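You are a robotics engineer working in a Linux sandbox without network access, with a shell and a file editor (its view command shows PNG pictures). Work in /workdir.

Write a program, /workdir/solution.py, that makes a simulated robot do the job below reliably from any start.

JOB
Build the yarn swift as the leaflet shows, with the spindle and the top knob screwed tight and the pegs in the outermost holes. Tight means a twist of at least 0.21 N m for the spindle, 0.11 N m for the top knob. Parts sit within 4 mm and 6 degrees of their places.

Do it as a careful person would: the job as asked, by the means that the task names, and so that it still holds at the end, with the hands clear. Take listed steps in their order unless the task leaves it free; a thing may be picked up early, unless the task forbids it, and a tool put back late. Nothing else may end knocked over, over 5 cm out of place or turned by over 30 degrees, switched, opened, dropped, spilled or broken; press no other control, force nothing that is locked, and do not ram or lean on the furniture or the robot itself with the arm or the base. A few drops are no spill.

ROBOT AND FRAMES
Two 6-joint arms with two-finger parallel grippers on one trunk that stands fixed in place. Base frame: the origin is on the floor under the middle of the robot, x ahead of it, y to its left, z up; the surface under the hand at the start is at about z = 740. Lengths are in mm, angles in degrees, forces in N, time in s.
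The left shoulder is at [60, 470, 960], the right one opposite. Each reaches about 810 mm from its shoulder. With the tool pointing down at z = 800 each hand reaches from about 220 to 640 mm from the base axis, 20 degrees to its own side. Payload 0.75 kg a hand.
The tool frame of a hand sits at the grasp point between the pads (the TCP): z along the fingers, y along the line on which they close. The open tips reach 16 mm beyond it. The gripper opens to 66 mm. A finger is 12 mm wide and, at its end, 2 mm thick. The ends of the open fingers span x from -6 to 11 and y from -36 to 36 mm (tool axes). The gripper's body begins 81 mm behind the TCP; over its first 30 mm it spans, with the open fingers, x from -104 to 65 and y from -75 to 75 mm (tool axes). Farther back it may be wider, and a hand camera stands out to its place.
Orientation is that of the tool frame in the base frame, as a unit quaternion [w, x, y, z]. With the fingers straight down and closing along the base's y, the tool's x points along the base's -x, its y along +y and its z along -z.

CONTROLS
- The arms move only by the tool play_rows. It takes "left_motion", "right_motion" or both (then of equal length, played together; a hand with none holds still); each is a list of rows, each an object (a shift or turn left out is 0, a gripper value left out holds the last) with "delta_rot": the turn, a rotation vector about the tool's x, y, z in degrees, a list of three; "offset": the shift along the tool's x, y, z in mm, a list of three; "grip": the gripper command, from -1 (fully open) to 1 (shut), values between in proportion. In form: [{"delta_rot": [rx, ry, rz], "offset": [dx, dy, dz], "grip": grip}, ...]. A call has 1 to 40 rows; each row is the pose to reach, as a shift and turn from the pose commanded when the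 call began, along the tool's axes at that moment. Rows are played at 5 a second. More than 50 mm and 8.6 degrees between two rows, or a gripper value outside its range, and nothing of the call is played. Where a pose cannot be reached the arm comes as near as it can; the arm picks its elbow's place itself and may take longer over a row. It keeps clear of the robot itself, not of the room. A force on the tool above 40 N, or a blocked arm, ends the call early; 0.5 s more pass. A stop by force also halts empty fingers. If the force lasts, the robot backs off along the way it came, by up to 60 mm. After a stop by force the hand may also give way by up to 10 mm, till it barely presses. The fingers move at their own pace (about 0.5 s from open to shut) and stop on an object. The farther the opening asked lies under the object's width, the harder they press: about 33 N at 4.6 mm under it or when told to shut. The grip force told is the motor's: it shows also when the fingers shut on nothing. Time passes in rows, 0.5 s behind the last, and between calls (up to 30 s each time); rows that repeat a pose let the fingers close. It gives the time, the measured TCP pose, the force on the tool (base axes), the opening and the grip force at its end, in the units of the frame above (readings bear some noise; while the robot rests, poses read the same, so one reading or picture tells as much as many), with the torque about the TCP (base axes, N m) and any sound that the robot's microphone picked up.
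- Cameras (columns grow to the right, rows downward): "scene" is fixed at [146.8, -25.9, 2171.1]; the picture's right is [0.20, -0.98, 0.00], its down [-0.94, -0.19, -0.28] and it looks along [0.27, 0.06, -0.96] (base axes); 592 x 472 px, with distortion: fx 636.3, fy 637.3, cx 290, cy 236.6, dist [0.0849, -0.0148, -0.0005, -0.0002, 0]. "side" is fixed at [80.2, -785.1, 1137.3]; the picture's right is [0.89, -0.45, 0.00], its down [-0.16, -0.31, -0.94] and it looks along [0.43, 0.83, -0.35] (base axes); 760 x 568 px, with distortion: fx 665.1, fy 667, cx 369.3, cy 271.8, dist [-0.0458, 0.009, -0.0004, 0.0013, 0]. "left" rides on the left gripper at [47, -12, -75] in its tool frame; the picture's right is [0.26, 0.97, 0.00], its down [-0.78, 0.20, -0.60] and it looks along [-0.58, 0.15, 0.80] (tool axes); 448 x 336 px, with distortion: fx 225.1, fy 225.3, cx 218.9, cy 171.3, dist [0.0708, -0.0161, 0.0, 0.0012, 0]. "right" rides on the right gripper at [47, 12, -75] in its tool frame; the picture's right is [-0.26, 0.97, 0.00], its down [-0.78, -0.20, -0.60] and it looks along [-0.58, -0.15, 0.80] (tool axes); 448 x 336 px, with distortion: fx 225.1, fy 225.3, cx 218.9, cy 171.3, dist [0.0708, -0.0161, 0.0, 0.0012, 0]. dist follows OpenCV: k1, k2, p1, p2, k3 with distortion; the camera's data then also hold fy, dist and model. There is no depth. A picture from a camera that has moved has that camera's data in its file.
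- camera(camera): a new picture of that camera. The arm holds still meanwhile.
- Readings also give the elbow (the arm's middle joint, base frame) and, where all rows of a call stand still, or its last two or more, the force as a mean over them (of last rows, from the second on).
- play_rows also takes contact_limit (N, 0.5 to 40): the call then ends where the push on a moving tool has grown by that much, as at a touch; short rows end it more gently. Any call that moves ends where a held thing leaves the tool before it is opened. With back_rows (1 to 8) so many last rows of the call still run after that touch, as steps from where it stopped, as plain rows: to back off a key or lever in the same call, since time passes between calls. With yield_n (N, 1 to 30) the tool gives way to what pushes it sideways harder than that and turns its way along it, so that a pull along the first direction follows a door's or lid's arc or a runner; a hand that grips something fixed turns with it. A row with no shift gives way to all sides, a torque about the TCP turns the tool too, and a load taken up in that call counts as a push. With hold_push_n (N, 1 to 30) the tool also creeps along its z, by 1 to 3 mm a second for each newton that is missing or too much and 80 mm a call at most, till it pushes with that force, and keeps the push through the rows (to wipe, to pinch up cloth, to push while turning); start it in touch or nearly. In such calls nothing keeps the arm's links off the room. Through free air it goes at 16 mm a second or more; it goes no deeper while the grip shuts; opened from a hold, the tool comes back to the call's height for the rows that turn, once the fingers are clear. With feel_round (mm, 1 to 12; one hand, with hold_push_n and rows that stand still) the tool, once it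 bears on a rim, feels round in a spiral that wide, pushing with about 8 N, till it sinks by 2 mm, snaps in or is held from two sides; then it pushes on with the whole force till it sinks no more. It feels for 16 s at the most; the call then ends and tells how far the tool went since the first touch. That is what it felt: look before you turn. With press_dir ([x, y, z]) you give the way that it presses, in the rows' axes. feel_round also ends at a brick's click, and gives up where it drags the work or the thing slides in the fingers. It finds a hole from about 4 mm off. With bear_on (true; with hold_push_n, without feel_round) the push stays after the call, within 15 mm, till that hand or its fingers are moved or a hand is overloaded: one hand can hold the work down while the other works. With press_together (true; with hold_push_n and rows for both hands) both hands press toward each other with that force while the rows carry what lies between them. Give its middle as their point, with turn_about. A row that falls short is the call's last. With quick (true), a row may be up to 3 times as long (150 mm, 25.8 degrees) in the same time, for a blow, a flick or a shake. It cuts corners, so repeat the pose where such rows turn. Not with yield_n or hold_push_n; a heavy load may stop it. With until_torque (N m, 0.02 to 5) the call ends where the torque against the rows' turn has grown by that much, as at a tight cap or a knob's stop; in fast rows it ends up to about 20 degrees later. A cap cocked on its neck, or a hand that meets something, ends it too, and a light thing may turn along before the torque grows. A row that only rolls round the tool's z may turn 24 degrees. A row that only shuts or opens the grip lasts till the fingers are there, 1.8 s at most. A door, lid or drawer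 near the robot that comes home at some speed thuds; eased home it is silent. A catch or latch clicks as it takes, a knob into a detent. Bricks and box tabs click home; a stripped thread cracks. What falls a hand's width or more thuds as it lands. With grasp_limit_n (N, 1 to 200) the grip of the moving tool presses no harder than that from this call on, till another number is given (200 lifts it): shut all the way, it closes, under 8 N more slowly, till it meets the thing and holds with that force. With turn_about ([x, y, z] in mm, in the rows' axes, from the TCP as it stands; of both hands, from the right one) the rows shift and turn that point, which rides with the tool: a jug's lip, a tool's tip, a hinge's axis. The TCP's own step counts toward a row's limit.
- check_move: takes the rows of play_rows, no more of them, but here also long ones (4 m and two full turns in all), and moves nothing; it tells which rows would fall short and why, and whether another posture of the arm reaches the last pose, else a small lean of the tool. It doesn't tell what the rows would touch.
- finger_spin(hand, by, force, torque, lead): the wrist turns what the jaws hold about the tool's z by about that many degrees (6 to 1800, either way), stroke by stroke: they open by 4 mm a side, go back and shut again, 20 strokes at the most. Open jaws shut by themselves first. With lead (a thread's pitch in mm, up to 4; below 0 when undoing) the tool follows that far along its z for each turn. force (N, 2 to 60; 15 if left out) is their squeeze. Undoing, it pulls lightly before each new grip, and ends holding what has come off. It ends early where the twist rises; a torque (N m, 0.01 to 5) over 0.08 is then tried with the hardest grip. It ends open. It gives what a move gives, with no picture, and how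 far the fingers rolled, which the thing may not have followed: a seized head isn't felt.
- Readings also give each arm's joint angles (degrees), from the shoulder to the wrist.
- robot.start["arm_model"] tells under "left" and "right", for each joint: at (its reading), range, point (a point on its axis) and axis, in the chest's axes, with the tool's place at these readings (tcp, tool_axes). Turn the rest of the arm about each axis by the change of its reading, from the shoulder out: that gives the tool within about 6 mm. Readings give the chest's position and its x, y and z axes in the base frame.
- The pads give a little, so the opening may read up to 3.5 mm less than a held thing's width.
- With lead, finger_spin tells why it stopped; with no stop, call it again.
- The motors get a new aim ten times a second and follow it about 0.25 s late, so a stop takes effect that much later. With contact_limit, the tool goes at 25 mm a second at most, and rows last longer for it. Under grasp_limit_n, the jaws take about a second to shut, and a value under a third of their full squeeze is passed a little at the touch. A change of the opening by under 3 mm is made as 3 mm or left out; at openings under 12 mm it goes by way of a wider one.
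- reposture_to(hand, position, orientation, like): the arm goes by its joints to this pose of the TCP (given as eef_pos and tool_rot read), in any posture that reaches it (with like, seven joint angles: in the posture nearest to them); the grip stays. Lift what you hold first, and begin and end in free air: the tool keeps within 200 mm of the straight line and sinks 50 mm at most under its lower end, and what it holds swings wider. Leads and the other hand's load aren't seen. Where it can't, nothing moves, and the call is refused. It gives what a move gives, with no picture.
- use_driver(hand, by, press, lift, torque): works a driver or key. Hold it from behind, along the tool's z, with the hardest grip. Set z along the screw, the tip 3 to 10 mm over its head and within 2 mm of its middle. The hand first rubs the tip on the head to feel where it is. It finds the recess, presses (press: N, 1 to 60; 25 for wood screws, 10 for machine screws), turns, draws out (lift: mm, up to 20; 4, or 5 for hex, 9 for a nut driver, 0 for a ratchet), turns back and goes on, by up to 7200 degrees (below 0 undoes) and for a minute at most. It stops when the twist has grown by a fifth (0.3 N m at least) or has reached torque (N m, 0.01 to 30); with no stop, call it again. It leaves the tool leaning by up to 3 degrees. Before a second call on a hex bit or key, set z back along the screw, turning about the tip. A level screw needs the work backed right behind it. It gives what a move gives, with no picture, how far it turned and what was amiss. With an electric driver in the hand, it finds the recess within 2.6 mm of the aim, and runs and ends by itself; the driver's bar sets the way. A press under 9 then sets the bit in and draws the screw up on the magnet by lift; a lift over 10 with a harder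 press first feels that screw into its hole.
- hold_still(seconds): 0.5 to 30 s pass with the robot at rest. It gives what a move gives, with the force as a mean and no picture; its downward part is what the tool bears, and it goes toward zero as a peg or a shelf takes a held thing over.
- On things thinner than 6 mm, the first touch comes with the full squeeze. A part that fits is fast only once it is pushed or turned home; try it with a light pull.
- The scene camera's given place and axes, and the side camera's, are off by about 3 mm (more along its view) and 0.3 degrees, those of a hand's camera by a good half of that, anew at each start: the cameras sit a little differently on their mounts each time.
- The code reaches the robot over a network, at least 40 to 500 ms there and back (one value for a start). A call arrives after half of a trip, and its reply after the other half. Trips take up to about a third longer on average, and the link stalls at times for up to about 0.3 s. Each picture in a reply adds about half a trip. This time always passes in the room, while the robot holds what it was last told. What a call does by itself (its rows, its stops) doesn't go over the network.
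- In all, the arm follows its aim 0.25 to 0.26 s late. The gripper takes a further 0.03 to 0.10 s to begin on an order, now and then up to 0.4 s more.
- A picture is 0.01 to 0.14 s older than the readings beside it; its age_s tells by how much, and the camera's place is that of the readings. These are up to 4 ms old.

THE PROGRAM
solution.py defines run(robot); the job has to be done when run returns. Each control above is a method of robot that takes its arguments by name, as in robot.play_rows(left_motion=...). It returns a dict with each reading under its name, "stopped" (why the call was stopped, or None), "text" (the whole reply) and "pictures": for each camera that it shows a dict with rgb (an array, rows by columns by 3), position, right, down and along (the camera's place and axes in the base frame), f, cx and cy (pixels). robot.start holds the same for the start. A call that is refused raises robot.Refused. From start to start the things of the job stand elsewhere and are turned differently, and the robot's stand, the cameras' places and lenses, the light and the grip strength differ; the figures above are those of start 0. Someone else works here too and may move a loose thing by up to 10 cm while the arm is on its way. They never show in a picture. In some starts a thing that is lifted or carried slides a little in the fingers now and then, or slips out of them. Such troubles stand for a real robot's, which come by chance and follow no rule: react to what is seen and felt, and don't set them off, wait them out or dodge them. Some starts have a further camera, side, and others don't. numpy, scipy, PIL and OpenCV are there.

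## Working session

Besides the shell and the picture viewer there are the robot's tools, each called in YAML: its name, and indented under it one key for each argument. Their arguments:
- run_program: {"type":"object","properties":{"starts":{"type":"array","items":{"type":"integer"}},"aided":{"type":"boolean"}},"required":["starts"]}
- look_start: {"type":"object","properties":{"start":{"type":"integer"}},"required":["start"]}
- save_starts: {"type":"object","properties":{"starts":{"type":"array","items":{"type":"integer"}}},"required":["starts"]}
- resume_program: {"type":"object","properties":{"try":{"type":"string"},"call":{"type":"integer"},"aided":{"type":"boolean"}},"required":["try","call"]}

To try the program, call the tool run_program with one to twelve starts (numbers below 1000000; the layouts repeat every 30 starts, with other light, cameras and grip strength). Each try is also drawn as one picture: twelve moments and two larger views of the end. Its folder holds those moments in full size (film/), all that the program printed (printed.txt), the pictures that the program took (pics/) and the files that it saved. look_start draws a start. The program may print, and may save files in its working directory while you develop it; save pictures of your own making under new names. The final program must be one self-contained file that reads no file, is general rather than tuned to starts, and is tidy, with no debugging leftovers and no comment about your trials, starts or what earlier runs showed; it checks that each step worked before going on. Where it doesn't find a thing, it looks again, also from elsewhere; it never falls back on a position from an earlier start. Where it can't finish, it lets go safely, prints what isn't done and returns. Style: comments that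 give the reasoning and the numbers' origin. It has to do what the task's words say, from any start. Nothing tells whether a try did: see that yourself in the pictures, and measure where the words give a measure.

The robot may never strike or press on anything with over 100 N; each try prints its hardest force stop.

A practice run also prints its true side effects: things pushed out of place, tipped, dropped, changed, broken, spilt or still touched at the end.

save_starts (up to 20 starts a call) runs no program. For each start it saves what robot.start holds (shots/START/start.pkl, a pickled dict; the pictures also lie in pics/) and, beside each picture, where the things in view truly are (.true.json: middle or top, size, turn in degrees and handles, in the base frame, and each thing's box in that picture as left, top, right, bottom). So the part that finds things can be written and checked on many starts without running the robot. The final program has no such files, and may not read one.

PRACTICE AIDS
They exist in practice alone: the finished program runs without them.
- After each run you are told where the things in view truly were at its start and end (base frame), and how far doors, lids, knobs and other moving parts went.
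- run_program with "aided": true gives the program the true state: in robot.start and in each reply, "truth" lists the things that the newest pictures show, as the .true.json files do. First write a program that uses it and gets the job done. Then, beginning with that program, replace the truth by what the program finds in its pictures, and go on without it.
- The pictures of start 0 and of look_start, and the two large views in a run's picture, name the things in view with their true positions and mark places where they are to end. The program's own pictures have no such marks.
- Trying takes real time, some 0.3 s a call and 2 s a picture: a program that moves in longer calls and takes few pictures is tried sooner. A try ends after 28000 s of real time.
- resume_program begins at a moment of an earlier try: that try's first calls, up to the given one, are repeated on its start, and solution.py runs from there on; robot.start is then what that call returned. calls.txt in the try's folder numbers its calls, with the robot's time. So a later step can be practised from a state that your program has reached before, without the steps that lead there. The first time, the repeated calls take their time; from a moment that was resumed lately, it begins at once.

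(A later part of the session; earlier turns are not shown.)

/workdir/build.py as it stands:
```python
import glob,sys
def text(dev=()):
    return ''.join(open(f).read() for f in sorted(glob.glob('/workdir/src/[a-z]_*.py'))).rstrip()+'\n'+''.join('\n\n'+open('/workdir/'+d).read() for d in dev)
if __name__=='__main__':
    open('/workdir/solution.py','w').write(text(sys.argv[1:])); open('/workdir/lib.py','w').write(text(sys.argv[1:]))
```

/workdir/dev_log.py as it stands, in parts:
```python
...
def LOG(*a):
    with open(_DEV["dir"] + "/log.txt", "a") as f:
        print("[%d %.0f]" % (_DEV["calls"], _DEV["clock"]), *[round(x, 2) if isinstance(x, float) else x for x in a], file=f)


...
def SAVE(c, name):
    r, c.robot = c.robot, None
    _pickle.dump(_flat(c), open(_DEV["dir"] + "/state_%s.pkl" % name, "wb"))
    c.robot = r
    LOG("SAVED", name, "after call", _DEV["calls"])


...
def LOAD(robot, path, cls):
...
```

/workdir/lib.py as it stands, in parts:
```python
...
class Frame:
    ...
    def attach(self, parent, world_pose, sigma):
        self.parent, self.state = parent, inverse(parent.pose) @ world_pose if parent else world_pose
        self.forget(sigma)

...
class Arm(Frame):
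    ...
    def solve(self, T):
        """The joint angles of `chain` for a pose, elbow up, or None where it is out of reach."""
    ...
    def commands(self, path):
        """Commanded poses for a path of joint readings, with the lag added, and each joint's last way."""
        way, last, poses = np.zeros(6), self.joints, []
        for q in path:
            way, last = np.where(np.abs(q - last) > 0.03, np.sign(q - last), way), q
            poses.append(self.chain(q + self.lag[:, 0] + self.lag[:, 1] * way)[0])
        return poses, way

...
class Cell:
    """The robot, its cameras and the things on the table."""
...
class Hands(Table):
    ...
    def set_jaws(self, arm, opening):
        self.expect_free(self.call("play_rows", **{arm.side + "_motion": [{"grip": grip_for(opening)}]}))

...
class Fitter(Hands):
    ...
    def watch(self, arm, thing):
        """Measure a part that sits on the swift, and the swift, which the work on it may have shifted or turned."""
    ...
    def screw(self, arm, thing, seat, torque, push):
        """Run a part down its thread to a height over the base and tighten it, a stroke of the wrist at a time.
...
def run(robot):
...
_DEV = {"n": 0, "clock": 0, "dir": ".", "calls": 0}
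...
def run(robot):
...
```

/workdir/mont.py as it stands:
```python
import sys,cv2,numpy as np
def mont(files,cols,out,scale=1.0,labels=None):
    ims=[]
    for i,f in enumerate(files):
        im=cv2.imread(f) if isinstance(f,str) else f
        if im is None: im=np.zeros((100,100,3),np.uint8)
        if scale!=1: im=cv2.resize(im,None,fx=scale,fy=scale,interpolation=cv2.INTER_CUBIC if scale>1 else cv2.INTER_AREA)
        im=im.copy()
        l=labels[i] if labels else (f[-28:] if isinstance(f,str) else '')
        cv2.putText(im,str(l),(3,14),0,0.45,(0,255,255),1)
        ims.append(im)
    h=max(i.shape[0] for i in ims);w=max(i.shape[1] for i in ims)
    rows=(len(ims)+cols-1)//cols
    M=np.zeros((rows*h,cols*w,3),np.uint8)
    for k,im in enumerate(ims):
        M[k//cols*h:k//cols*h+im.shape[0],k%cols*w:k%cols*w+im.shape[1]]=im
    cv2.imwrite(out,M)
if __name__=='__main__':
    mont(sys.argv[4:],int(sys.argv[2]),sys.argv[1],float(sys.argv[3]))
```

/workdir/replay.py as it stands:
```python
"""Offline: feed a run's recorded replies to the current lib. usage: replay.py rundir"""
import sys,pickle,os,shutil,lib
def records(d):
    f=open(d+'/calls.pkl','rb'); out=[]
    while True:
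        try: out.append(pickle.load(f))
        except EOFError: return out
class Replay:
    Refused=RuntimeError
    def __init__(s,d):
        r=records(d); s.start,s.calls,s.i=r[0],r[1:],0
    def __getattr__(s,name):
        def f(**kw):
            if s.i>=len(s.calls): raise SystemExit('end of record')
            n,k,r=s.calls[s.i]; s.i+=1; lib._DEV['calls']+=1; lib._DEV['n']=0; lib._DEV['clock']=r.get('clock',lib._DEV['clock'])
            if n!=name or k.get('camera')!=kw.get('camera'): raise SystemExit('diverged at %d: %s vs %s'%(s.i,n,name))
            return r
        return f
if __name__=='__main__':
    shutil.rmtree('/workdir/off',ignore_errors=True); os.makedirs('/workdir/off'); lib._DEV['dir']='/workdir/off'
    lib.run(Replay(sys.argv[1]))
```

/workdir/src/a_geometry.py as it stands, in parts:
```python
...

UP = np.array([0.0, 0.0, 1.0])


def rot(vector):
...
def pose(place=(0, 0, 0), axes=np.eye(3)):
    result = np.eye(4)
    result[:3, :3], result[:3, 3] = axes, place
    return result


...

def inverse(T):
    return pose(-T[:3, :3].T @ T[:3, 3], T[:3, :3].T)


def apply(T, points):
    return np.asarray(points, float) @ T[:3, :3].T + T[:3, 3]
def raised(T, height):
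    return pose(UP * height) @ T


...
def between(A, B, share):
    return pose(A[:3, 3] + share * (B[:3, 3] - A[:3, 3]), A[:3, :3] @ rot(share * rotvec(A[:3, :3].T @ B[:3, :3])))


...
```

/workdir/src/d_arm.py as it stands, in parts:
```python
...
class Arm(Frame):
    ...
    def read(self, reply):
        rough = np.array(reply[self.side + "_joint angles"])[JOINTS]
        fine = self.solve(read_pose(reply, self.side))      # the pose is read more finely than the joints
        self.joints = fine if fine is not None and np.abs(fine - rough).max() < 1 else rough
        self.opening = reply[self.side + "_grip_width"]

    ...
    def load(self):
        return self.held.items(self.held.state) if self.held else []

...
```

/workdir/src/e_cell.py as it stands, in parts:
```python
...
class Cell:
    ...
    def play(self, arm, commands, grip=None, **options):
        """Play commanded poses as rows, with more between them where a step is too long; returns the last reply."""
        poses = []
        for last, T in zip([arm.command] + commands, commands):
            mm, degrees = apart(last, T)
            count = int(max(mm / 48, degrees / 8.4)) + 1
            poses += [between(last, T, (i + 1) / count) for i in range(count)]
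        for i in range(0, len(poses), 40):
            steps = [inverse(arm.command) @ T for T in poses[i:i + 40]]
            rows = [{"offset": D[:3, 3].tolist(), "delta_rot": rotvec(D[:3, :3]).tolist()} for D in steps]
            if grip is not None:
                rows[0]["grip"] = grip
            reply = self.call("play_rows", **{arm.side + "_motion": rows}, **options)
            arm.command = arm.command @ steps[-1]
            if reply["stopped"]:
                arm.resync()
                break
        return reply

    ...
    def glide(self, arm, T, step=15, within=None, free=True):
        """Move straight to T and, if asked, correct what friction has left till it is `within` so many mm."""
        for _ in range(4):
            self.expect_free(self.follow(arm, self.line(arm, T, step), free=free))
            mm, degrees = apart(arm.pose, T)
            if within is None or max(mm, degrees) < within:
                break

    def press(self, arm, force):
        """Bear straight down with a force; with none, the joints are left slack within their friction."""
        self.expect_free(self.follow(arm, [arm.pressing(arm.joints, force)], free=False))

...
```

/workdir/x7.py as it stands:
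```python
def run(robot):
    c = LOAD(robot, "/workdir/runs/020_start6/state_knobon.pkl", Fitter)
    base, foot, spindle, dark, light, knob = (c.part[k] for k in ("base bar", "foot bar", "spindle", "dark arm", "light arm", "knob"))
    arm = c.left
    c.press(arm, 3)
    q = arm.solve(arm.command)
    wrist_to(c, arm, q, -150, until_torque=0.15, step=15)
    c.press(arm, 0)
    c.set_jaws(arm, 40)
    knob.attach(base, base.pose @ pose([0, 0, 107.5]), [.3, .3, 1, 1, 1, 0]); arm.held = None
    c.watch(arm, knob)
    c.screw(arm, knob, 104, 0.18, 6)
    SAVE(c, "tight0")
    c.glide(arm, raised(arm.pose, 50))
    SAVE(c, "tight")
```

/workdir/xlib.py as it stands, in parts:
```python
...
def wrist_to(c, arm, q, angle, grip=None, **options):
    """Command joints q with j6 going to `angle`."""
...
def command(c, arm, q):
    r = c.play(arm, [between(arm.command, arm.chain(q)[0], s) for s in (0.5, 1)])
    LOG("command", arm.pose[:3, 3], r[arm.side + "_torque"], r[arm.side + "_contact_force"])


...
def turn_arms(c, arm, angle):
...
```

```bash
cd /workdir && cat runs/022_start6/log.txt | cut -c1-200; python3 mont.py v/a.png 3 1 runs/022_start6/pics/486_left.png runs/022_start6/pics/494_left.png runs/022_start6/pics/531_left.png
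```

```text
[378 722] wrist -150 {'until_torque': 0.15} ['clock: 722.3'] j6 -149.04 d [-3.26  0.35 -0.61] 27.9 [-0.06, 0.14, 0.09] [-5.9, 4.2, 13.0]
[381 725] explain [('dark arm', 87, 136), ('knob', 36, 56)]
[384 736] explain [('dark arm', 172, 246), ('knob', 29, 54)]
[384 736] explain [('dark arm', 6, 215), ('knob', 29, 54)]
[384 736] explain [('dark arm', 13, 244), ('knob', 31, 55)]
[384 736] explain [('dark arm', 3, 169), ('knob', 25, 55)]
[384 736] explain [('dark arm', 4, 250), ('knob', 27, 54)]
[384 736] explain [('dark arm', 3, 160), ('knob', 23, 54)]
[384 736] explain [('dark arm', 5, 265), ('knob', 28, 54)]
[384 736] stroke 107.99 [0.58 1.44 0.55] [486.61 177.03 740.  ]
[388 751] rolled -149.58 0.06 [-3.3, 1.4, 8.9]
[393 764] explain [('dark arm', 168, 244), ('knob', 35, 51)]
[393 764] stroke 106.76 [-1.39 -0.24  0.21] [486.58 177.16 740.  ]
[397 777] rolled -149.71 0.1 [-0.2, -0.5, 8.7]
[402 790] explain [('dark arm', 168, 247), ('knob', 36, 56)]
[402 790] stroke 105.7 [-0.52  0.51  0.99] [486.65 177.19 740.  ]
[405 806] rolled -149.48 0.09 [-4.3, 2.9, 8.6]
[410 818] explain [('dark arm', 169, 249), ('knob', 37, 53)]
[410 818] stroke 104.41 [-0.88  0.02  2.09] [486.92 177.28 740.  ]
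[417 837] rolled -149.79 0.1 [-3.5, 2.2, 6.4]
[422 850] explain [('dark arm', 168, 248), ('knob', 38, 56)]
[422 850] stroke 103.3 [-0.43  0.24  0.39] [486.98 177.5  740.  ]
[425 866] rolled -149.51 0.1 [-3.8, 1.9, 7.5]
[430 879] explain [('dark arm', 169, 249), ('knob', 39, 55)]
[430 879] stroke 102.17 [-0.46  0.95  0.81] [486.99 177.52 740.  ]
[437 892] STOPPED play_rows stopped in row 15 (left hand): the torque grew by the amount asked; the commanded pose is now the measured one
[437 892] rolled 38.42 -0.21 [-2.9, 2.2, -0.6]
[438 894] tighten -0.08 38.87 38.37 25.6 855.99 [-3.2, 1.3, 13.5]
[439 895] tighten 0.13 37.31 35.9 25.6 856.0 [-4.0, 1.8, 13.1]
[440 896] tighten 0.13 36.38 34.87 25.6 855.99 [1.0, -0.6, 14.1]
[441 897] tighten 0.14 34.75 33.83 25.6 855.89 [2.5, -2.1, 15.1]
[442 899] tighten 0.1 34.18 32.85 25.6 856.01 [3.8, -4.4, 14.6]
[443 900] tighten 0.14 33.16 31.6 25.6 856.01 [-4.8, 2.1, 11.7]
[444 901] tighten 0.11 31.92 30.59 25.6 856.0 [-4.8, 1.6, 11.4]
[445 903] tighten 0.14 30.55 29.42 25.6 855.9 [1.7, -3.2, 15.5]
[446 904] tighten 0.13 29.46 28.41 25.6 855.9 [1.7, -2.7, 15.8]
[447 905] tighten 0.14 29.01 27.34 25.6 855.9 [2.6, -4.5, 15.7]
[448 906] tighten 0.11 27.84 26.32 25.6 855.9 [1.4, -1.8, 16.0]
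[449 908] tighten 0.19 26.7 25.18 25.6 856.01 [-4.5, 0.5, 11.3]
[450 909] tighten 0.15 25.8 24.44 25.6 856.01 [-3.4, 1.4, 12.0]
[451 910] tighten 0.17 24.97 23.52 25.6 856.0 [-4.4, 1.5, 12.4]
[452 912] tighten 0.17 23.99 22.67 25.6 855.89 [1.0, -2.3, 16.1]
[453 913] tighten 0.16 23.0 21.83 25.6 855.9 [1.7, -2.2, 15.5]
[454 914] tighten 0.16 22.48 20.95 25.6 856.0 [-5.2, 2.3, 11.1]
[455 915] tighten 0.17 21.41 20.09 25.6 855.9 [0.6, -1.7, 15.6]
[456 917] tighten 0.13 20.66 19.23 25.6 856.0 [5.1, -5.5, 15.2]
[457 918] tighten 0.13 19.51 18.19 25.6 855.99 [-5.1, 3.5, 11.8]
[458 919] tighten 0.12 18.82 17.16 25.6 855.91 [1.1, -0.8, 13.8]
[459 920] tighten 0.12 17.45 16.05 25.6 855.91 [0.9, -2.9, 14.7]
[460 922] tighten 0.14 16.11 14.96 25.6 856.0 [1.8, -3.2, 13.1]
[461 923] tighten 0.13 15.39 13.96 25.6 856.01 [-0.1, -2.1, 13.7]
[462 924] tighten 0.23 14.37 12.91 25.6 856.01 [-5.1, 2.0, 13.0]
[466 931] explain [('dark arm', 3, 243), ('knob', 19, 45)]
[466 931] explain [('dark arm', 6, 205), ('knob', 18, 46)]
[466 931] explain [('dark arm', 3, 247), ('knob', 22, 45)]
[466 931] explain [('dark arm', 2, 168), ('knob', 17, 45)]
[466 931] explain [('dark arm', 2, 258), ('knob', 22, 46)]
[466 931] explain [('dark arm', 3, 147), ('knob', 17, 45)]
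[466 931] explain [('dark arm', 5, 250), ('knob', 22, 45)]
[466 931] Traceback (most recent call last):
  File "solution.py", line 1760, in run
    _run(robot if type(robot).__name__ == "Replay" else Recorder(robot))
    ~~~~^^^^^^^^^^^^^^^^^^^^^^^^^^^^^^^^^^^^^^^^^^^^^^^^^^^^^^^^^^^^^^^^
  File "solution.py", line 1667, in run
    c.screw(arm, knob, 104, 0.18, 6)
    ~~~~~~~^^^^^^^^^^^^^^^^^^^^^^^^^
  File "solution.py", line 1489, in screw
    self.watch(arm, thing)
    ~~~~~~~~~~^^^^^^^^^^^^
  File "solution.py", line 1451, in watch
    raise Trouble("the %s is not seen on the swift" % thing.kind)
<run_path>.Trouble: the knob is not seen on the swift

[466 931] cpu 4.25
```

View /workdir/runs/022_start6/film.png

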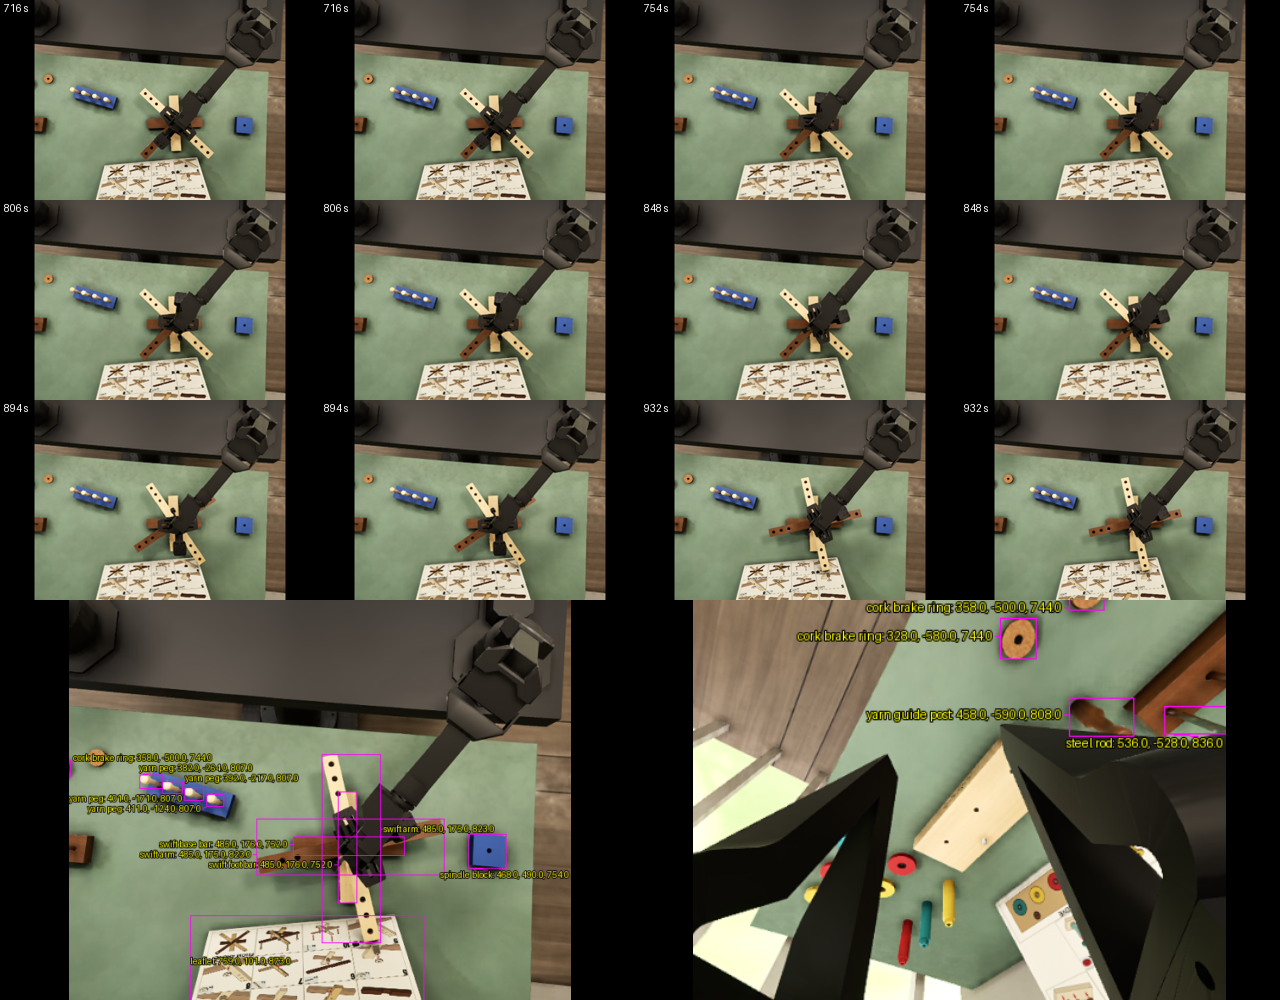

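View /workdir/v/a.png

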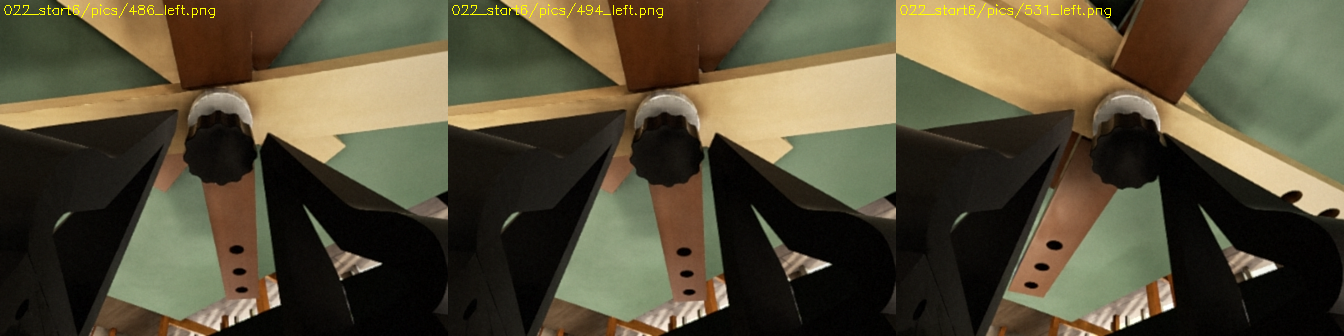

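```bash
cd /workdir && python3 - <<'E'
from replay import records
import numpy as np
r=records('runs/022_start6')[1:]
for i,(n,k,a) in enumerate(r[:66]):
    rows=k.get('left_motion')
    print(377+i,n,len(rows) if rows else '', rows[-1].get('grip','') if rows else '', np.round(rows[-1].get('offset',[0,0,0]),1) if rows else '', a['left_eef_pos'], a['left_joint angles'][-1], a['left_grip_width'], a['left_gripper_force'], a['left_contact_force'], a['left_torque'][2])
E
cat runs/022_start6/printed.txt | head; python3 - <<'E'
import json
for t in json.load(open('/workdir/shots/6/pics/000_scene.true.json'))['things']:
    if any(w in t['name'] for w in ('knob','spindle','washer','spacer','peg','swift')): print(t['name'],t['size'],t['centre'])
E
```

```text
377 play_rows 1  [ 1.6 -0.4 -2. ] [486.4, 176.5, 874.5] -6.6 28.1 33.0 [-0.3, 0.3, 12.8] 0.0
378 play_rows 10  [0. 0. 0.] [483.1, 176.8, 873.9] -149.2 27.9 33.1 [-5.9, 4.2, 13.0] 0.09
379 play_rows 1  [  1.3   2.5 -12.1] [483.1, 176.8, 874.1] -149.1 27.9 33.1 [-4.1, 4.0, 3.3] -0.06
380 play_rows 1 -0.21212121212121215 [0 0 0] [484.6, 176.3, 874.0] -149.1 40.0 0.1 [-1.2, 0.8, 1.0] -0.03
Traceback (most recent call last):
  File "solution.py", line 1760, in run
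    _run(robot if type(robot).__name__ == "Replay" else Recorder(robot))
    ~~~~^^^^^^^^^^^^^^^^^^^^^^^^^^^^^^^^^^^^^^^^^^^^^^^^^^^^^^^^^^^^^^^^
  File "solution.py", line 1667, in run
    c.screw(arm, knob, 104, 0.18, 6)
    ~~~~~~~^^^^^^^^^^^^^^^^^^^^^^^^^
  File "solution.py", line 1489, in screw
    self.watch(arm, thing)
    ~~~~~~~~~~^^^^^^^^^^^^
swift base bar [250.0, 44.0, 24.0] [568.0, 96.0, 752.0]
swift foot bar [250.0, 44.0, 24.0] [383.0, 363.0, 752.0]
spacer [26.0, 26.0, 20.0] [229.0, 379.0, 750.0]
thick washer [32.0, 32.0, 8.0] [496.0, -75.0, 744.0]
swift arm [400.0, 34.0, 18.0] [265.0, -143.0, 749.0]
swift arm [400.0, 34.0, 18.0] [297.0, 312.0, 749.0]
thick washer [32.0, 32.0, 8.0] [406.0, 92.0, 744.0]
yarn peg [19.0, 19.0, 118.0] [411.0, -124.0, 807.0]
yarn peg [19.0, 19.0, 118.0] [401.0, -171.0, 807.0]
yarn peg [19.0, 19.0, 118.0] [392.0, -217.0, 807.0]
yarn peg [19.0, 19.0, 118.0] [382.0, -264.0, 807.0]
spindle [30.0, 30.0, 106.0] [564.0, 322.0, 755.0]
top knob [30.0, 30.0, 24.0] [468.0, 377.0, 752.0]
peg block [190.0, 56.0, 30.0] [396.0, -194.0, 755.0]
spindle block [70.0, 70.0, 28.0] [468.0, 490.0, 754.0]Traceback (most recent call last):
  File "<stdin>", line 6, in <module>
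KeyError: 'left_eef_pos'
```

```bash
cd /workdir && python3 - <<'E'
from replay import records
import numpy as np
r=records('runs/022_start6')[1:]
for i,(n,k,a) in enumerate(r[:64]):
    rows=k.get('left_motion')
    if rows: print(377+i,len(rows), rows[-1].get('grip',''), np.round(rows[-1].get('offset',[0,0,0]),1), a['left_eef_pos'], a['left_joint angles'][-1], a['left_grip_width'], a['left_gripper_force'], a['left_contact_force'], a['left_torque'][2])
E
```

```text
377 1  [ 1.6 -0.4 -2. ] [486.4, 176.5, 874.5] -6.6 28.1 33.0 [-0.3, 0.3, 12.8] 0.0
378 10  [0. 0. 0.] [483.1, 176.8, 873.9] -149.2 27.9 33.1 [-5.9, 4.2, 13.0] 0.09
379 1  [  1.3   2.5 -12.1] [483.1, 176.8, 874.1] -149.1 27.9 33.1 [-4.1, 4.0, 3.3] -0.06
380 1 -0.21212121212121215 [0 0 0] [484.6, 176.3, 874.0] -149.1 40.0 0.1 [-1.2, 0.8, 1.0] -0.03
382 40  [ 3.4 -0.4  0.5] [487.2, 174.2, 873.4] 142.5 40.0 0.1 [-0.3, 0.1, 1.2] -0.05
383 2  [-0.  -0.1  0. ] [486.0, 175.6, 873.6] 149.8 40.0 0.1 [-5.3, 5.2, 1.1] -0.06
385 1  [ 0.  -1.7 -7.7] [487.0, 176.1, 873.6] 149.8 40.0 0.0 [1.3, -1.7, -1.9] -0.01
386 1 1.0 [0 0 0] [487.1, 176.6, 873.8] 149.8 27.9 33.1 [-1.0, -0.9, -0.2] -0.03
387 1  [-4.8  3.7 20. ] [487.2, 176.6, 873.6] 149.8 27.9 33.1 [2.7, -1.3, 12.7] 0.03
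388 38  [-0. -0.  0.] [487.7, 177.1, 872.6] -149.6 27.9 33.0 [-3.3, 1.4, 8.9] 0.06
389 1  [  4.5   2.2 -11.7] [487.7, 177.1, 872.7] -149.9 27.9 33.2 [-5.6, 3.5, 1.0] 0.05
390 1 -0.19696969696969702 [0 0 0] [487.3, 177.1, 872.8] -149.9 40.0 0.1 [-2.0, 2.1, 0.2] 0.02
391 40  [-1.   0.4 -1.4] [488.5, 176.4, 872.6] 142.2 40.0 0.1 [3.6, -1.4, 0.6] -0.05
392 2  [ 0.  0. -0.] [488.2, 177.4, 872.4] 149.9 40.0 0.1 [-2.8, 0.9, 0.6] -0.08
394 1  [ 0.1  2.9 -3.3] [487.4, 176.6, 872.4] 150.2 40.0 0.0 [5.8, -2.9, -0.5] -0.03
395 1 1.0 [0 0 0] [486.9, 176.7, 871.9] 150.0 27.7 33.2 [9.1, -6.0, 1.0] 0.08
396 1  [-4.9 -0.8 18.1] [487.0, 176.7, 871.7] 150.0 27.7 33.0 [-0.6, 0.0, 10.4] 0.07
397 38  [-0.5  0.3 -0. ] [487.3, 177.1, 870.8] -149.8 27.7 33.0 [-0.2, -0.5, 8.7] 0.1
398 1  [  4.8   2.6 -11.8] [487.3, 177.1, 870.9] -150.0 27.7 32.8 [-8.1, 5.2, 1.0] 0.02
399 1 -0.19696969696969702 [0 0 0] [487.0, 177.2, 870.9] -150.0 39.8 0.2 [-2.7, 1.8, 0.9] 0.03
400 40  [-0.7  0.3 -2. ] [486.6, 177.1, 870.6] 142.1 39.8 0.1 [-6.0, 3.5, -0.3] -0.08
401 2  [ 0.  0. -0.] [487.4, 176.7, 870.7] 149.7 39.8 0.0 [-0.2, 0.5, -0.1] -0.08
403 1 1.0 [0 0 0] [487.2, 176.6, 870.7] 149.9 27.7 33.1 [-5.7, 3.9, -0.5] -0.06
404 1  [-4.2  1.7 14.9] [487.4, 176.6, 870.5] 149.9 27.7 33.2 [0.0, 0.5, 10.1] 0.02
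405 38  [-0. -0.  0.] [487.6, 176.9, 869.4] -149.6 27.7 33.2 [-4.3, 2.9, 8.6] 0.09
406 1  [  4.3   2.5 -11.6] [487.6, 176.9, 869.4] -149.6 27.7 33.2 [-4.1, 2.2, 3.9] -0.13
407 1 -0.19696969696969702 [0 0 0] [487.6, 176.7, 869.4] -149.6 39.8 0.1 [-4.3, 1.7, 1.3] -0.02
408 40  [-0.9  0.1 -2.3] [486.9, 177.2, 868.2] 142.4 39.8 0.0 [-1.7, 1.2, -0.4] -0.06
409 2  [-0.   0.  -0.1] [487.8, 177.3, 868.4] 150.0 39.8 0.1 [3.1, -2.4, 0.2] -0.05
411 1  [-1.2  0.9 -3.3] [487.8, 177.4, 868.3] 150.1 39.8 0.2 [6.8, -5.3, -1.5] -0.05
412 1  [ 2.7  0.7 -3.1] [486.6, 177.6, 868.4] 150.1 39.8 0.0 [2.7, -0.8, -2.7] -0.03
413 1  [ 0.2 -2.5 -0.8] [486.9, 176.2, 869.2] 150.0 39.8 0.0 [6.4, -4.1, -2.6] 0.05
414 1  [-0.2  2.2 -0.4] [488.1, 177.3, 869.4] 150.2 39.8 0.1 [5.4, -3.9, -2.7] -0.05
415 1 1.0 [0 0 0] [487.1, 177.5, 869.5] 150.2 27.7 32.5 [3.2, -1.4, 0.0] 0.02
416 1  [-6.7  0.8 20.2] [487.3, 177.5, 869.3] 150.2 27.7 32.9 [2.7, -2.4, 8.4] -0.01
417 38  [-0. -0.  0.] [487.0, 177.2, 868.1] -149.9 27.7 33.3 [-3.5, 2.2, 6.4] 0.1
418 1  [  3.8   3.  -11.5] [487.0, 177.2, 868.2] -150.0 27.7 32.8 [-4.9, 2.5, -0.2] 0.03
419 1 -0.19696969696969702 [0 0 0] [486.3, 177.3, 868.5] -150.0 39.8 0.0 [-4.7, 5.1, -0.7] 0.01
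420 40  [-0.1  0.2 -2.3] [487.3, 176.9, 869.0] 142.3 39.8 0.0 [1.4, -0.4, -0.3] -0.08
421 2  [ 0.  -0.  -0.1] [487.0, 177.1, 869.0] 149.8 39.8 0.2 [0.4, 0.0, -1.2] -0.03
423 1 1.0 [0 0 0] [487.3, 177.1, 869.1] 150.1 27.7 33.2 [-1.6, 1.2, 0.3] -0.1
424 1  [-4.6  1.7 14.2] [487.3, 177.1, 869.0] 150.1 27.7 33.1 [-1.2, 0.5, 6.3] 0.03
425 38  [-0. -0.  0.] [487.6, 177.1, 867.9] -149.5 27.7 33.2 [-3.8, 1.9, 7.5] 0.1
426 1  [  4.2   2.7 -11.7] [487.5, 177.1, 868.0] -149.7 27.7 32.9 [-6.1, 4.4, -0.4] 0.02
427 1 -0.19696969696969702 [0 0 0] [486.7, 177.1, 867.8] -149.5 39.8 0.0 [-5.4, 3.1, -1.1] -0.11
428 40  [-0.7 -0.1 -1.5] [487.6, 177.4, 867.4] 142.3 39.8 0.1 [1.5, -0.9, 0.0] -0.08
429 2  [-0.   0.  -0.1] [486.7, 177.5, 867.2] 149.9 39.8 0.1 [1.8, -1.1, -0.9] -0.09
431 1  [-0.6  0.  -3.4] [487.2, 176.9, 867.3] 149.9 39.8 0.1 [5.8, -3.9, -1.7] 0.01
432 1  [-1.5  1.6  4.6] [486.0, 177.7, 866.2] 150.0 39.8 0.0 [5.1, -1.9, -0.9] -0.08
433 1  [-2.1  3.2 17.1] [481.6, 179.0, 856.8] 149.7 39.8 0.0 [-9.0, 6.5, 3.6] 0.08
434 1  [ 2.6  1.7 -2.8] [482.5, 176.7, 856.9] 149.2 39.8 0.0 [-0.6, 0.2, 3.2] 0.05
435 1 1.0 [0 0 0] [483.8, 177.0, 857.0] 149.0 25.6 32.6 [1.7, -0.3, 2.4] 0.11
436 1  [-4.8 -1.2 17.9] [484.0, 177.0, 856.8] 148.6 25.6 33.1 [-3.5, 1.7, 16.8] 0.03
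437 38  [-0.4 -1.8 -0.1] [486.3, 176.0, 856.4] 38.4 25.6 32.6 [-2.9, 2.2, -0.6] -0.21
438 2  [ 3.4  5.3 19. ] [486.5, 175.9, 856.2] 38.8 25.6 32.8 [-3.2, 1.3, 13.5] -0.09
439 2  [ 0.4  0.3 -0. ] [486.5, 176.0, 856.2] 37.3 25.6 33.0 [-4.0, 1.8, 13.1] 0.13
440 2  [ 0.6  0.  -0. ] [486.5, 175.9, 856.2] 36.3 25.6 32.9 [1.0, -0.6, 14.1] 0.12
```

```bash
cd /workdir && cat > t14.py <<'E'
import lib, replay, os, shutil, numpy as np
shutil.rmtree('/workdir/off',ignore_errors=True); os.makedirs('/workdir/off'); lib._DEV['dir']='/workdir/off'
old=lib.Cell.follow
def follow(self, arm, path, grip=None, free=True, **o):
    q0=arm.joints.copy(); lag=arm.lag.copy()
    cm,way=arm.commands(path)
    r=old(self,arm,path,grip,free,**o)
    if lib._DEV['calls']>=419 and lib._DEV['calls']<=436:
        print(lib._DEV['calls'],free,'want',(path[-1]-q0)[:5].round(2),'got',(arm.joints-q0)[:5].round(2),'cmd-q',(arm.solve(arm.command)-arm.joints)[:5].round(2),'way',way[:5],'\n    lag',lag[1:3].round(2).tolist(), 'sd',np.sqrt(arm.lag_cov[1:3,0,0]).round(2))
    return r
lib.Cell.follow=follow
lib.run(replay.Replay('runs/022_start6'))
E
python3 build.py xlib.py x7.py dev_log.py && python3 t14.py 2>&1 | grep -v "^ *File\|^    [a-z~_]" | head -50
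```

```text
421 True want [ 0.03 -0.22  0.   -0.11 -0.1 ] got [ 0.02  0.03 -0.16 -0.13  0.01] cmd-q [-0.12 -0.43 -0.08  0.24 -0.45] way [0. 0. 0. 0. 0.] 
424 False want [ 0.    0.31  0.17 -0.02 -0.  ] got [ 0.    0.01  0.01  0.   -0.01] cmd-q [-0.13  0.9   0.39  0.21 -0.32] way [0. 1. 1. 0. 0.] 
425 False want [ 0.    0.3   0.16 -0.02  0.01] got [-0.04  0.22 -0.17  0.07  0.08] cmd-q [-0.09  0.7   0.56  0.15 -0.4 ] way [0. 1. 1. 0. 0.] 
426 False want [0. 0. 0. 0. 0.] got [ 0.01 -0.02  0.02 -0.    0.  ] cmd-q [-0.15 -0.05 -0.24  0.27 -0.32] way [0. 0. 0. 0. 0.] 
429 True want [-0.03 -0.35  0.31 -0.01 -0.34] got [-0.03  0.04  0.05 -0.02 -0.02] cmd-q [-0.17 -0.1   0.06  0.42 -0.51] way [0. 0. 0. 0. 0.] 
431 True want [ 0.   -0.34  0.46 -0.16 -0.25] got [-0.02 -0.13  0.27 -0.06 -0.18] cmd-q [-0.26  0.26  0.49  0.59 -0.09] way [ 0. -1.  1. -1. -1.] 
432 True want [ 0.02 -0.21  0.19 -0.1  -0.07] got [ 0.   -0.31  0.79  0.   -0.59] cmd-q [-0.5   3.61 -0.31  2.    2.17] way [ 0. -1.  1. -1. -1.] 
433 True want [ 0.02  0.11 -0.6  -0.1   0.52] got [-0.02  1.67 -1.1   0.44  2.06] cmd-q [0. 0. 0. 0. 0.] way [ 0.  1. -1. -1.  1.] 
434 True want [ 0.03 -1.56  0.5  -0.54 -1.54] got [-0.05 -0.01  0.    0.57 -0.57] cmd-q [ 0.2  -0.67  0.6  -0.2  -0.46] way [ 1. -1.  1. -1. -1.] 
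436 False want [ 0.    0.31  0.17 -0.03 -0.02] got [ 0.03  0.06 -0.07 -0.13  0.02] cmd-q [-0.08  1.22  0.79  0.09 -0.28] way [0. 1. 1. 0. 0.] 
aceback (most recent call last):
lib.Trouble: the knob is not seen on the swift
```

```bash
cd /workdir && sed -i "s/'\\\\n    lag'/'LAG'/" t14.py && sed -i 's/lag\[1:3\].round(2).tolist()/lag.round(2).tolist()/' t14.py && python3 t14.py 2>&1 | grep LAG | sed 's/want.*way/way/' | head -50
```

```text
421 True way [0. 0. 0. 0. 0.] LAG [[-0.13, 0.24], [-0.19, 0.77], [-0.24, 0.46], [0.22, 0.11], [-0.34, 0.16], [-0.11, 0.23]] sd [0.1  0.14]
424 False way [0. 1. 1. 0. 0.] LAG [[-0.13, 0.24], [-0.19, 0.77], [-0.24, 0.46], [0.22, 0.11], [-0.34, 0.16], [-0.1, 0.23]] sd [0.1  0.14]
425 False way [0. 1. 1. 0. 0.] LAG [[-0.13, 0.24], [-0.19, 0.77], [-0.24, 0.46], [0.22, 0.11], [-0.34, 0.16], [-0.1, 0.23]] sd [0.1  0.14]
426 False way [0. 0. 0. 0. 0.] LAG [[-0.13, 0.24], [-0.19, 0.77], [-0.24, 0.46], [0.22, 0.11], [-0.34, 0.16], [-0.1, 0.23]] sd [0.1  0.14]
429 True way [0. 0. 0. 0. 0.] LAG [[-0.13, 0.24], [-0.19, 0.77], [-0.24, 0.46], [0.22, 0.11], [-0.34, 0.16], [-0.1, 0.23]] sd [0.11 0.15]
431 True way [ 0. -1.  1. -1. -1.] LAG [[-0.13, 0.24], [-0.19, 0.77], [-0.24, 0.46], [0.22, 0.11], [-0.34, 0.16], [-0.15, 0.23]] sd [0.09 0.11]
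432 True way [ 0. -1.  1. -1. -1.] LAG [[-0.13, 0.24], [0.28, 0.76], [-0.1, 0.46], [0.42, 0.11], [-0.18, 0.16], [-0.15, 0.23]] sd [0.09 0.09]
433 True way [ 0.  1. -1. -1.  1.] LAG [[-0.13, 0.24], [1.64, 0.76], [-0.36, 0.46], [1.01, 0.1], [0.65, 0.14], [-0.75, 0.23]] sd [0.51 0.51]
434 True way [ 1. -1.  1. -1. -1.] LAG [[-0.13, 0.24], [1.64, 0.76], [-0.36, 0.46], [1.01, 0.1], [0.65, 0.14], [-0.75, 0.23]] sd [0.14 0.14]
436 False way [0. 1. 1. 0. 0.] LAG [[-0.04, 0.24], [0.21, 0.76], [0.1, 0.46], [-0.01, 0.1], [-0.24, 0.14], [-0.09, 0.23]] sd [0.14 0.14]
```

```bash
cd /workdir && python3 - <<'E'
import re
p='src/a_geometry.py'; s=open(p).read()
s=s.replace('''def inverse(T):
    return pose(-T[:3, :3].T @ T[:3, 3], T[:3, :3].T)


''','')
s=s.replace('''UP = np.array([0.0, 0.0, 1.0])
''','''UP = np.array([0.0, 0.0, 1.0])
inverse = np.linalg.inv
''')
open(p,'w').write(s)
p='src/e_cell.py'; s=open(p).read()
s=s.replace('''            poses += [between(last, T, (i + 1) / count) for i in range(count)]''','''            poses += [between(last, T, i / count) for i in range(1, count)] + [T]''')
s=s.replace('''            arm.command = arm.command @ steps[-1]
''','''            arm.command = poses[i:i + 40][-1]
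''')
open(p,'w').write(s)
E
cat > x7.py <<'E'
def run(robot):
    c = LOAD(robot, "/workdir/runs/020_start6/state_knobon.pkl", Fitter)
    base, foot, spindle, dark, light, knob = (c.part[k] for k in ("base bar", "foot bar", "spindle", "dark arm", "light arm", "knob"))
    arm = c.left
    for a in c.arms:
        LOG(np.abs(a.command[:3, :3] @ a.command[:3, :3].T - np.eye(3)).max())
        a.command[:3, :3] = Rotation.from_matrix(a.command[:3, :3]).as_matrix()
    c.press(arm, 3)
    q = arm.solve(arm.command)
    wrist_to(c, arm, q, -150, until_torque=0.15, step=15)
    c.press(arm, 0)
    c.set_jaws(arm, 40)
    knob.attach(base, base.pose @ pose([0, 0, 107.5]), [.3, .3, 1, 1, 1, 0]); arm.held = None
    c.watch(arm, knob)
    c.screw(arm, knob, 104, 0.18, 6)
    c.glide(arm, raised(arm.pose, 50))
    SAVE(c, "tight")
    turn_arms(c, arm, 40)
    SAVE(c, "turned")
E
python3 build.py xlib.py x7.py dev_log.py; grep -c . runs/020_start6/calls.txt; tail -3 runs/020_start6/calls.txt | cut -c1-200
```

```text
376
374 714.6 s play_rows
375 716.4 s play_rows
376 716.7 s camera
```

resume_program:
  try: "020_start6"
  call: 376

```text
start 6: the program ran to its end; ended at 1010 s after 130 calls; force stops 0; side effects: none; picture: runs/023_start6/film.png
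truly, at the start (base frame, mm): swift base bar middle [568.0, 96.0, 752.0], turned -96.0 degrees; swift foot bar middle [383.0, 363.0, 752.0], turned -84.0 degrees; spacer middle [229.0, 379.0, 750.0], turned 30.0 degrees; thick washer middle [496.0, -75.0, 744.0], turned 164.0 degrees; swift arm middle [265.0, -143.0, 749.0], turned 95.0 degrees; swift arm middle [297.0, 312.0, 749.0], turned -92.0 degrees; thick washer middle [406.0, 92.0, 744.0], turned 77.0 degrees; yarn peg middle [411.0, -124.0, 807.0], turned -102.0 degrees; yarn peg middle [401.0, -171.0, 807.0], turned -102.0 degrees; yarn peg middle [392.0, -217.0, 807.0], turned -102.0 degrees; yarn peg middle [382.0, -264.0, 807.0], turned -102.0 degrees; spindle middle [564.0, 322.0, 755.0], turned -69.0 degrees; top knob middle [468.0, 377.0, 752.0], turned 153.0 degrees; peg block middle [396.0, -194.0, 755.0], turned -102.0 degrees; spindle block middle [468.0, 490.0, 754.0], turned -90.0 degrees; leaflet middle [759.0, 101.0, 873.0], turned -80.0 degrees
truly, at the end (base frame, mm): swift base bar middle [484.0, 178.0, 752.0], turned -85.0 degrees; swift foot bar middle [484.0, 178.0, 752.0], turned -174.0 degrees; thick washer middle [484.0, 178.0, 836.0], turned -82.0 degrees; swift arm middle [484.0, 179.0, 823.0], turned 171.0 degrees; swift arm middle [484.0, 179.0, 823.0], turned 82.0 degrees; yarn peg middle [411.0, -124.0, 807.0], turned -102.0 degrees; yarn peg middle [401.0, -171.0, 807.0], turned -102.0 degrees; yarn peg middle [392.0, -217.0, 807.0], turned -102.0 degrees; yarn peg middle [382.0, -264.0, 807.0], turned -102.0 degrees; top knob middle [484.0, 178.0, 853.0], turned 113.0 degrees; leaflet middle [759.0, 101.0, 873.0], turned -80.0 degrees; cork brake ring middle [328.0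, -580.0, 744.0], turned -90.0 degrees; yarn guide post middle [458.0, -590.0, 808.0], turned -90.0 degrees; cork brake ring middle [358.0, -500.0, 744.0], turned -90.0 degrees; peg block middle [396.0, -194.0, 755.0], turned -102.0 degrees; steel rod middle [536.0, -528.0, 836.0], turned -90.0 degrees
```

```bash
cd /workdir && grep -v explain runs/023_start6/log.txt | cut -c1-200
```

```text
[376 0] 0.0
[376 0] 0.0
[378 722] wrist -150 {'until_torque': 0.15} ['clock: 722.3'] j6 -149.04 d [-3.26  0.35 -0.61] 27.9 [-0.06, 0.14, 0.09] [-5.9, 4.2, 13.0]
[384 736] stroke 107.94 [0.75 2.05 0.5 ] [486.45 177.51 740.  ]
[391 756] rolled -149.57 0.11 [1.7, -1.6, 7.5]
[396 768] stroke 106.78 [-0.52  1.25 -0.24] [486.78 177.3  740.  ]
[403 787] rolled -149.68 0.11 [1.4, -0.7, 6.6]
[408 799] stroke 105.74 [ 0.62  0.49 -1.29] [486.5  177.39 740.  ]
[415 819] rolled -149.52 0.07 [1.4, 0.4, 6.7]
[420 831] stroke 104.5 [-0.55  1.07 -0.96] [486.53 177.38 740.  ]
[424 846] rolled -149.55 0.08 [2.9, -1.2, 7.3]
[429 859] stroke 103.37 [-1.73  0.57 -1.89] [486.03 177.32 740.  ]
[435 877] rolled -149.78 0.07 [0.5, -0.7, 4.4]
[440 890] stroke 102.51 [-0.72  1.48  1.23] [485.39 177.63 740.  ]
[444 905] rolled -149.52 0.16 [-0.7, 1.3, 6.8]
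[449 918] stroke 101.41 [ 0.03  0.47 -2.6 ] [484.47 178.18 740.  ]
[456 934] STOPPED play_rows stopped in row 28 (left hand): the torque grew by the amount asked; the commanded pose is now the measured one
[456 934] rolled -65.59 -0.19 [-1.7, 1.7, -0.7]
[457 935] tighten -0.08 -65.34 -65.57 27.7 864.84 [-2.6, 0.8, 7.0]
[458 936] tighten 0.27 -66.78 -68.0 27.7 864.84 [-3.8, 1.5, 6.4]
[459 938] tighten 0.19 -67.0 -68.25 27.7 864.74 [4.3, -3.3, 12.1]
[460 939] tighten 0.21 -67.48 -68.94 27.7 864.84 [1.3, -1.8, 6.9]
[461 940] tighten 0.23 -68.03 -69.52 27.7 864.74 [0.6, -1.8, 8.1]
[462 942] tighten 0.26 -68.67 -69.99 27.7 864.74 [-5.4, 3.0, 8.0]
[463 943] tighten 0.17 -68.75 -70.3 27.7 864.74 [-5.8, 3.9, 6.4]
[464 944] tighten 0.24 -70.17 -71.1 27.7 864.73 [-1.1, 0.3, 8.2]
[465 946] tighten 0.27 -70.49 -71.52 27.7 864.73 [-1.5, 0.5, 8.5]
[466 947] tighten 0.18 -70.58 -71.77 27.7 864.73 [-1.6, 2.2, 7.8]
[467 948] tighten 0.28 -71.24 -72.52 27.7 864.74 [1.6, -2.4, 11.0]
[468 949] tighten 0.16 -71.42 -72.71 27.7 864.74 [-3.2, 1.2, 7.4]
[469 951] tighten 0.22 -72.13 -73.57 27.7 864.74 [-2.6, 0.9, 7.3]
[470 952] tighten 0.21 -72.86 -74.1 27.7 864.74 [-2.2, 1.1, 7.8]
[471 953] tighten 0.22 -73.44 -74.68 27.7 864.74 [-4.0, 1.3, 7.7]
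[472 954] tighten 0.27 -74.01 -75.2 27.7 864.74 [-3.4, 1.4, 7.3]
[473 956] tighten 0.21 -74.26 -75.45 27.7 864.74 [-3.2, 0.4, 7.8]
[474 957] tighten 0.28 -74.75 -76.04 27.7 864.74 [-6.6, 4.3, 7.2]
[475 958] tighten 0.19 -74.83 -76.23 27.7 864.74 [-5.2, 3.3, 6.4]
[476 960] tighten 0.26 -75.25 -76.92 27.7 864.74 [1.4, -1.0, 9.2]
[477 961] tighten 0.25 -75.57 -77.23 27.7 864.74 [1.2, -1.2, 8.9]
[478 962] tighten 0.27 -75.74 -77.59 27.7 864.75 [0.7, -0.4, 9.6]
[479 964] tighten 0.26 -76.32 -77.84 27.7 864.75 [-6.1, 3.2, 5.3]
[480 965] tighten 0.23 -77.21 -78.14 27.7 864.73 [-1.0, 0.3, 8.1]
[481 966] tighten 0.3 -77.22 -78.61 27.7 864.74 [1.3, -0.9, 8.9]
[485 976] stroke 100.35 [-1.64  2.3  -0.2 ] [484.63 178.64 740.  ]
[490 982] STOPPED play_rows stopped in row 2 (left hand): the torque grew by the amount asked; the commanded pose is now the measured one
[490 982] rolled 149.41 -0.31 [-1.6, 1.5, 0.2]
[491 984] tighten -0.2 149.5 148.94 28.4 865.56 [5.8, -3.3, 11.5]
[492 985] tighten 0.49 147.66 145.84 28.4 865.65 [-4.1, 2.3, 5.4]
[493 986] tighten 0.3 147.4 145.84 28.4 865.55 [3.4, -2.8, 11.9]
[496 988] tight at 100.33
[497 992] SAVED tight after call 497
[499 996] look left [('light arm', 112, 119), ('dark arm', 71, 92)]
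[503 1005] turned None [-0.07, -0.02, -0.07] [-8.8, 5.8, 0.1] (0.837507927294323, 0.22384697433381492)
[506 1009] look left [('light arm', 129, 133), ('dark arm', 98, 107)]
[506 1009] after [483.77 178.95 740.  ] 95.68 -8.89
[506 1009] SAVED turned after call 506
[506 1009] cpu 4.53
```

```bash
cd /workdir && cat > solution.py <<'E'
import numpy as np
def run(robot):
    f=open('log.txt','w')
    total=0
    for k in range(22):
        step=1.0 if k<4 else 2.0
        total+=step
        r=robot.play_rows(left_motion=[{"delta_rot":[0,0,step]}]*3)
        h=robot.hold_still(seconds=1.0)
        p=robot.camera(camera='left')
        T={t['name']:t for t in p['truth']['things']} if isinstance(p['truth'],dict) else {t['name']:t for t in p['truth']}
        extra=[l for l in (r['text']+'\n'+h['text']).split('\n') if not l.startswith(('left','right','chest','clock'))]
        print(total,r['left_joint angles'][-1],r['left_torque'][2],h['left_torque'][2],h['left_contact_force'],h['left_grip_width'],[(n,T[n]['yaw'],T[n]['centre'][2]) for n in ('top knob','swift base bar','swift foot bar') if n in T],extra,file=f,flush=True)
    print(T.get('top knob'),file=f)
E
```

```text
(no output)
```

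resume_program:
  try: "023_start6"
  call: 457
  aided: true

```text
start 6: the program ran to its end; ended at 1022 s after 66 calls; force stops 0; side effects: ys knob is still touched; picture: runs/024_start6/film.png
truly, at the start (base frame, mm): swift base bar middle [568.0, 96.0, 752.0], turned -96.0 degrees; swift foot bar middle [383.0, 363.0, 752.0], turned -84.0 degrees; spacer middle [229.0, 379.0, 750.0], turned 30.0 degrees; thick washer middle [496.0, -75.0, 744.0], turned 164.0 degrees; swift arm middle [265.0, -143.0, 749.0], turned 95.0 degrees; swift arm middle [297.0, 312.0, 749.0], turned -92.0 degrees; thick washer middle [406.0, 92.0, 744.0], turned 77.0 degrees; yarn peg middle [411.0, -124.0, 807.0], turned -102.0 degrees; yarn peg middle [401.0, -171.0, 807.0], turned -102.0 degrees; yarn peg middle [392.0, -217.0, 807.0], turned -102.0 degrees; yarn peg middle [382.0, -264.0, 807.0], turned -102.0 degrees; spindle middle [564.0, 322.0, 755.0], turned -69.0 degrees; top knob middle [468.0, 377.0, 752.0], turned 153.0 degrees; peg block middle [396.0, -194.0, 755.0], turned -102.0 degrees; spindle block middle [468.0, 490.0, 754.0], turned -90.0 degrees; leaflet middle [759.0, 101.0, 873.0], turned -80.0 degrees
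truly, at the end (base frame, mm): swift base bar middle [486.0, 179.0, 752.0], turned -97.0 degrees; swift foot bar middle [486.0, 179.0, 752.0], turned 173.0 degrees; thick washer middle [486.0, 179.0, 836.0], turned -141.0 degrees; swift arm middle [486.0, 179.0, 823.0], turned 112.0 degrees; swift arm middle [486.0, 179.0, 823.0], turned 23.0 degrees; yarn peg middle [411.0, -124.0, 807.0], turned -102.0 degrees; yarn peg middle [401.0, -171.0, 807.0], turned -102.0 degrees; yarn peg middle [392.0, -217.0, 807.0], turned -102.0 degrees; yarn peg middle [382.0, -264.0, 807.0], turned -102.0 degrees; top knob middle [486.0, 179.0, 853.0], turned 93.0 degrees; leaflet middle [759.0, 101.0, 873.0], turned -80.0 degrees; cork brake ring middle [328.0, -580.0, 744.0], turned -90.0 degrees; spindle block middle [468.0, 490.0, 754.0], turned -90.0 degrees; yarn guide post middle [458.0, -590.0, 808.0], turned -90.0 degrees; cork brake ring middle [358.0, -500.0, 744.0], turned -90.0 degrees; steel rod middle [536.0, -528.0, 836.0], turned -90.0 degrees
```

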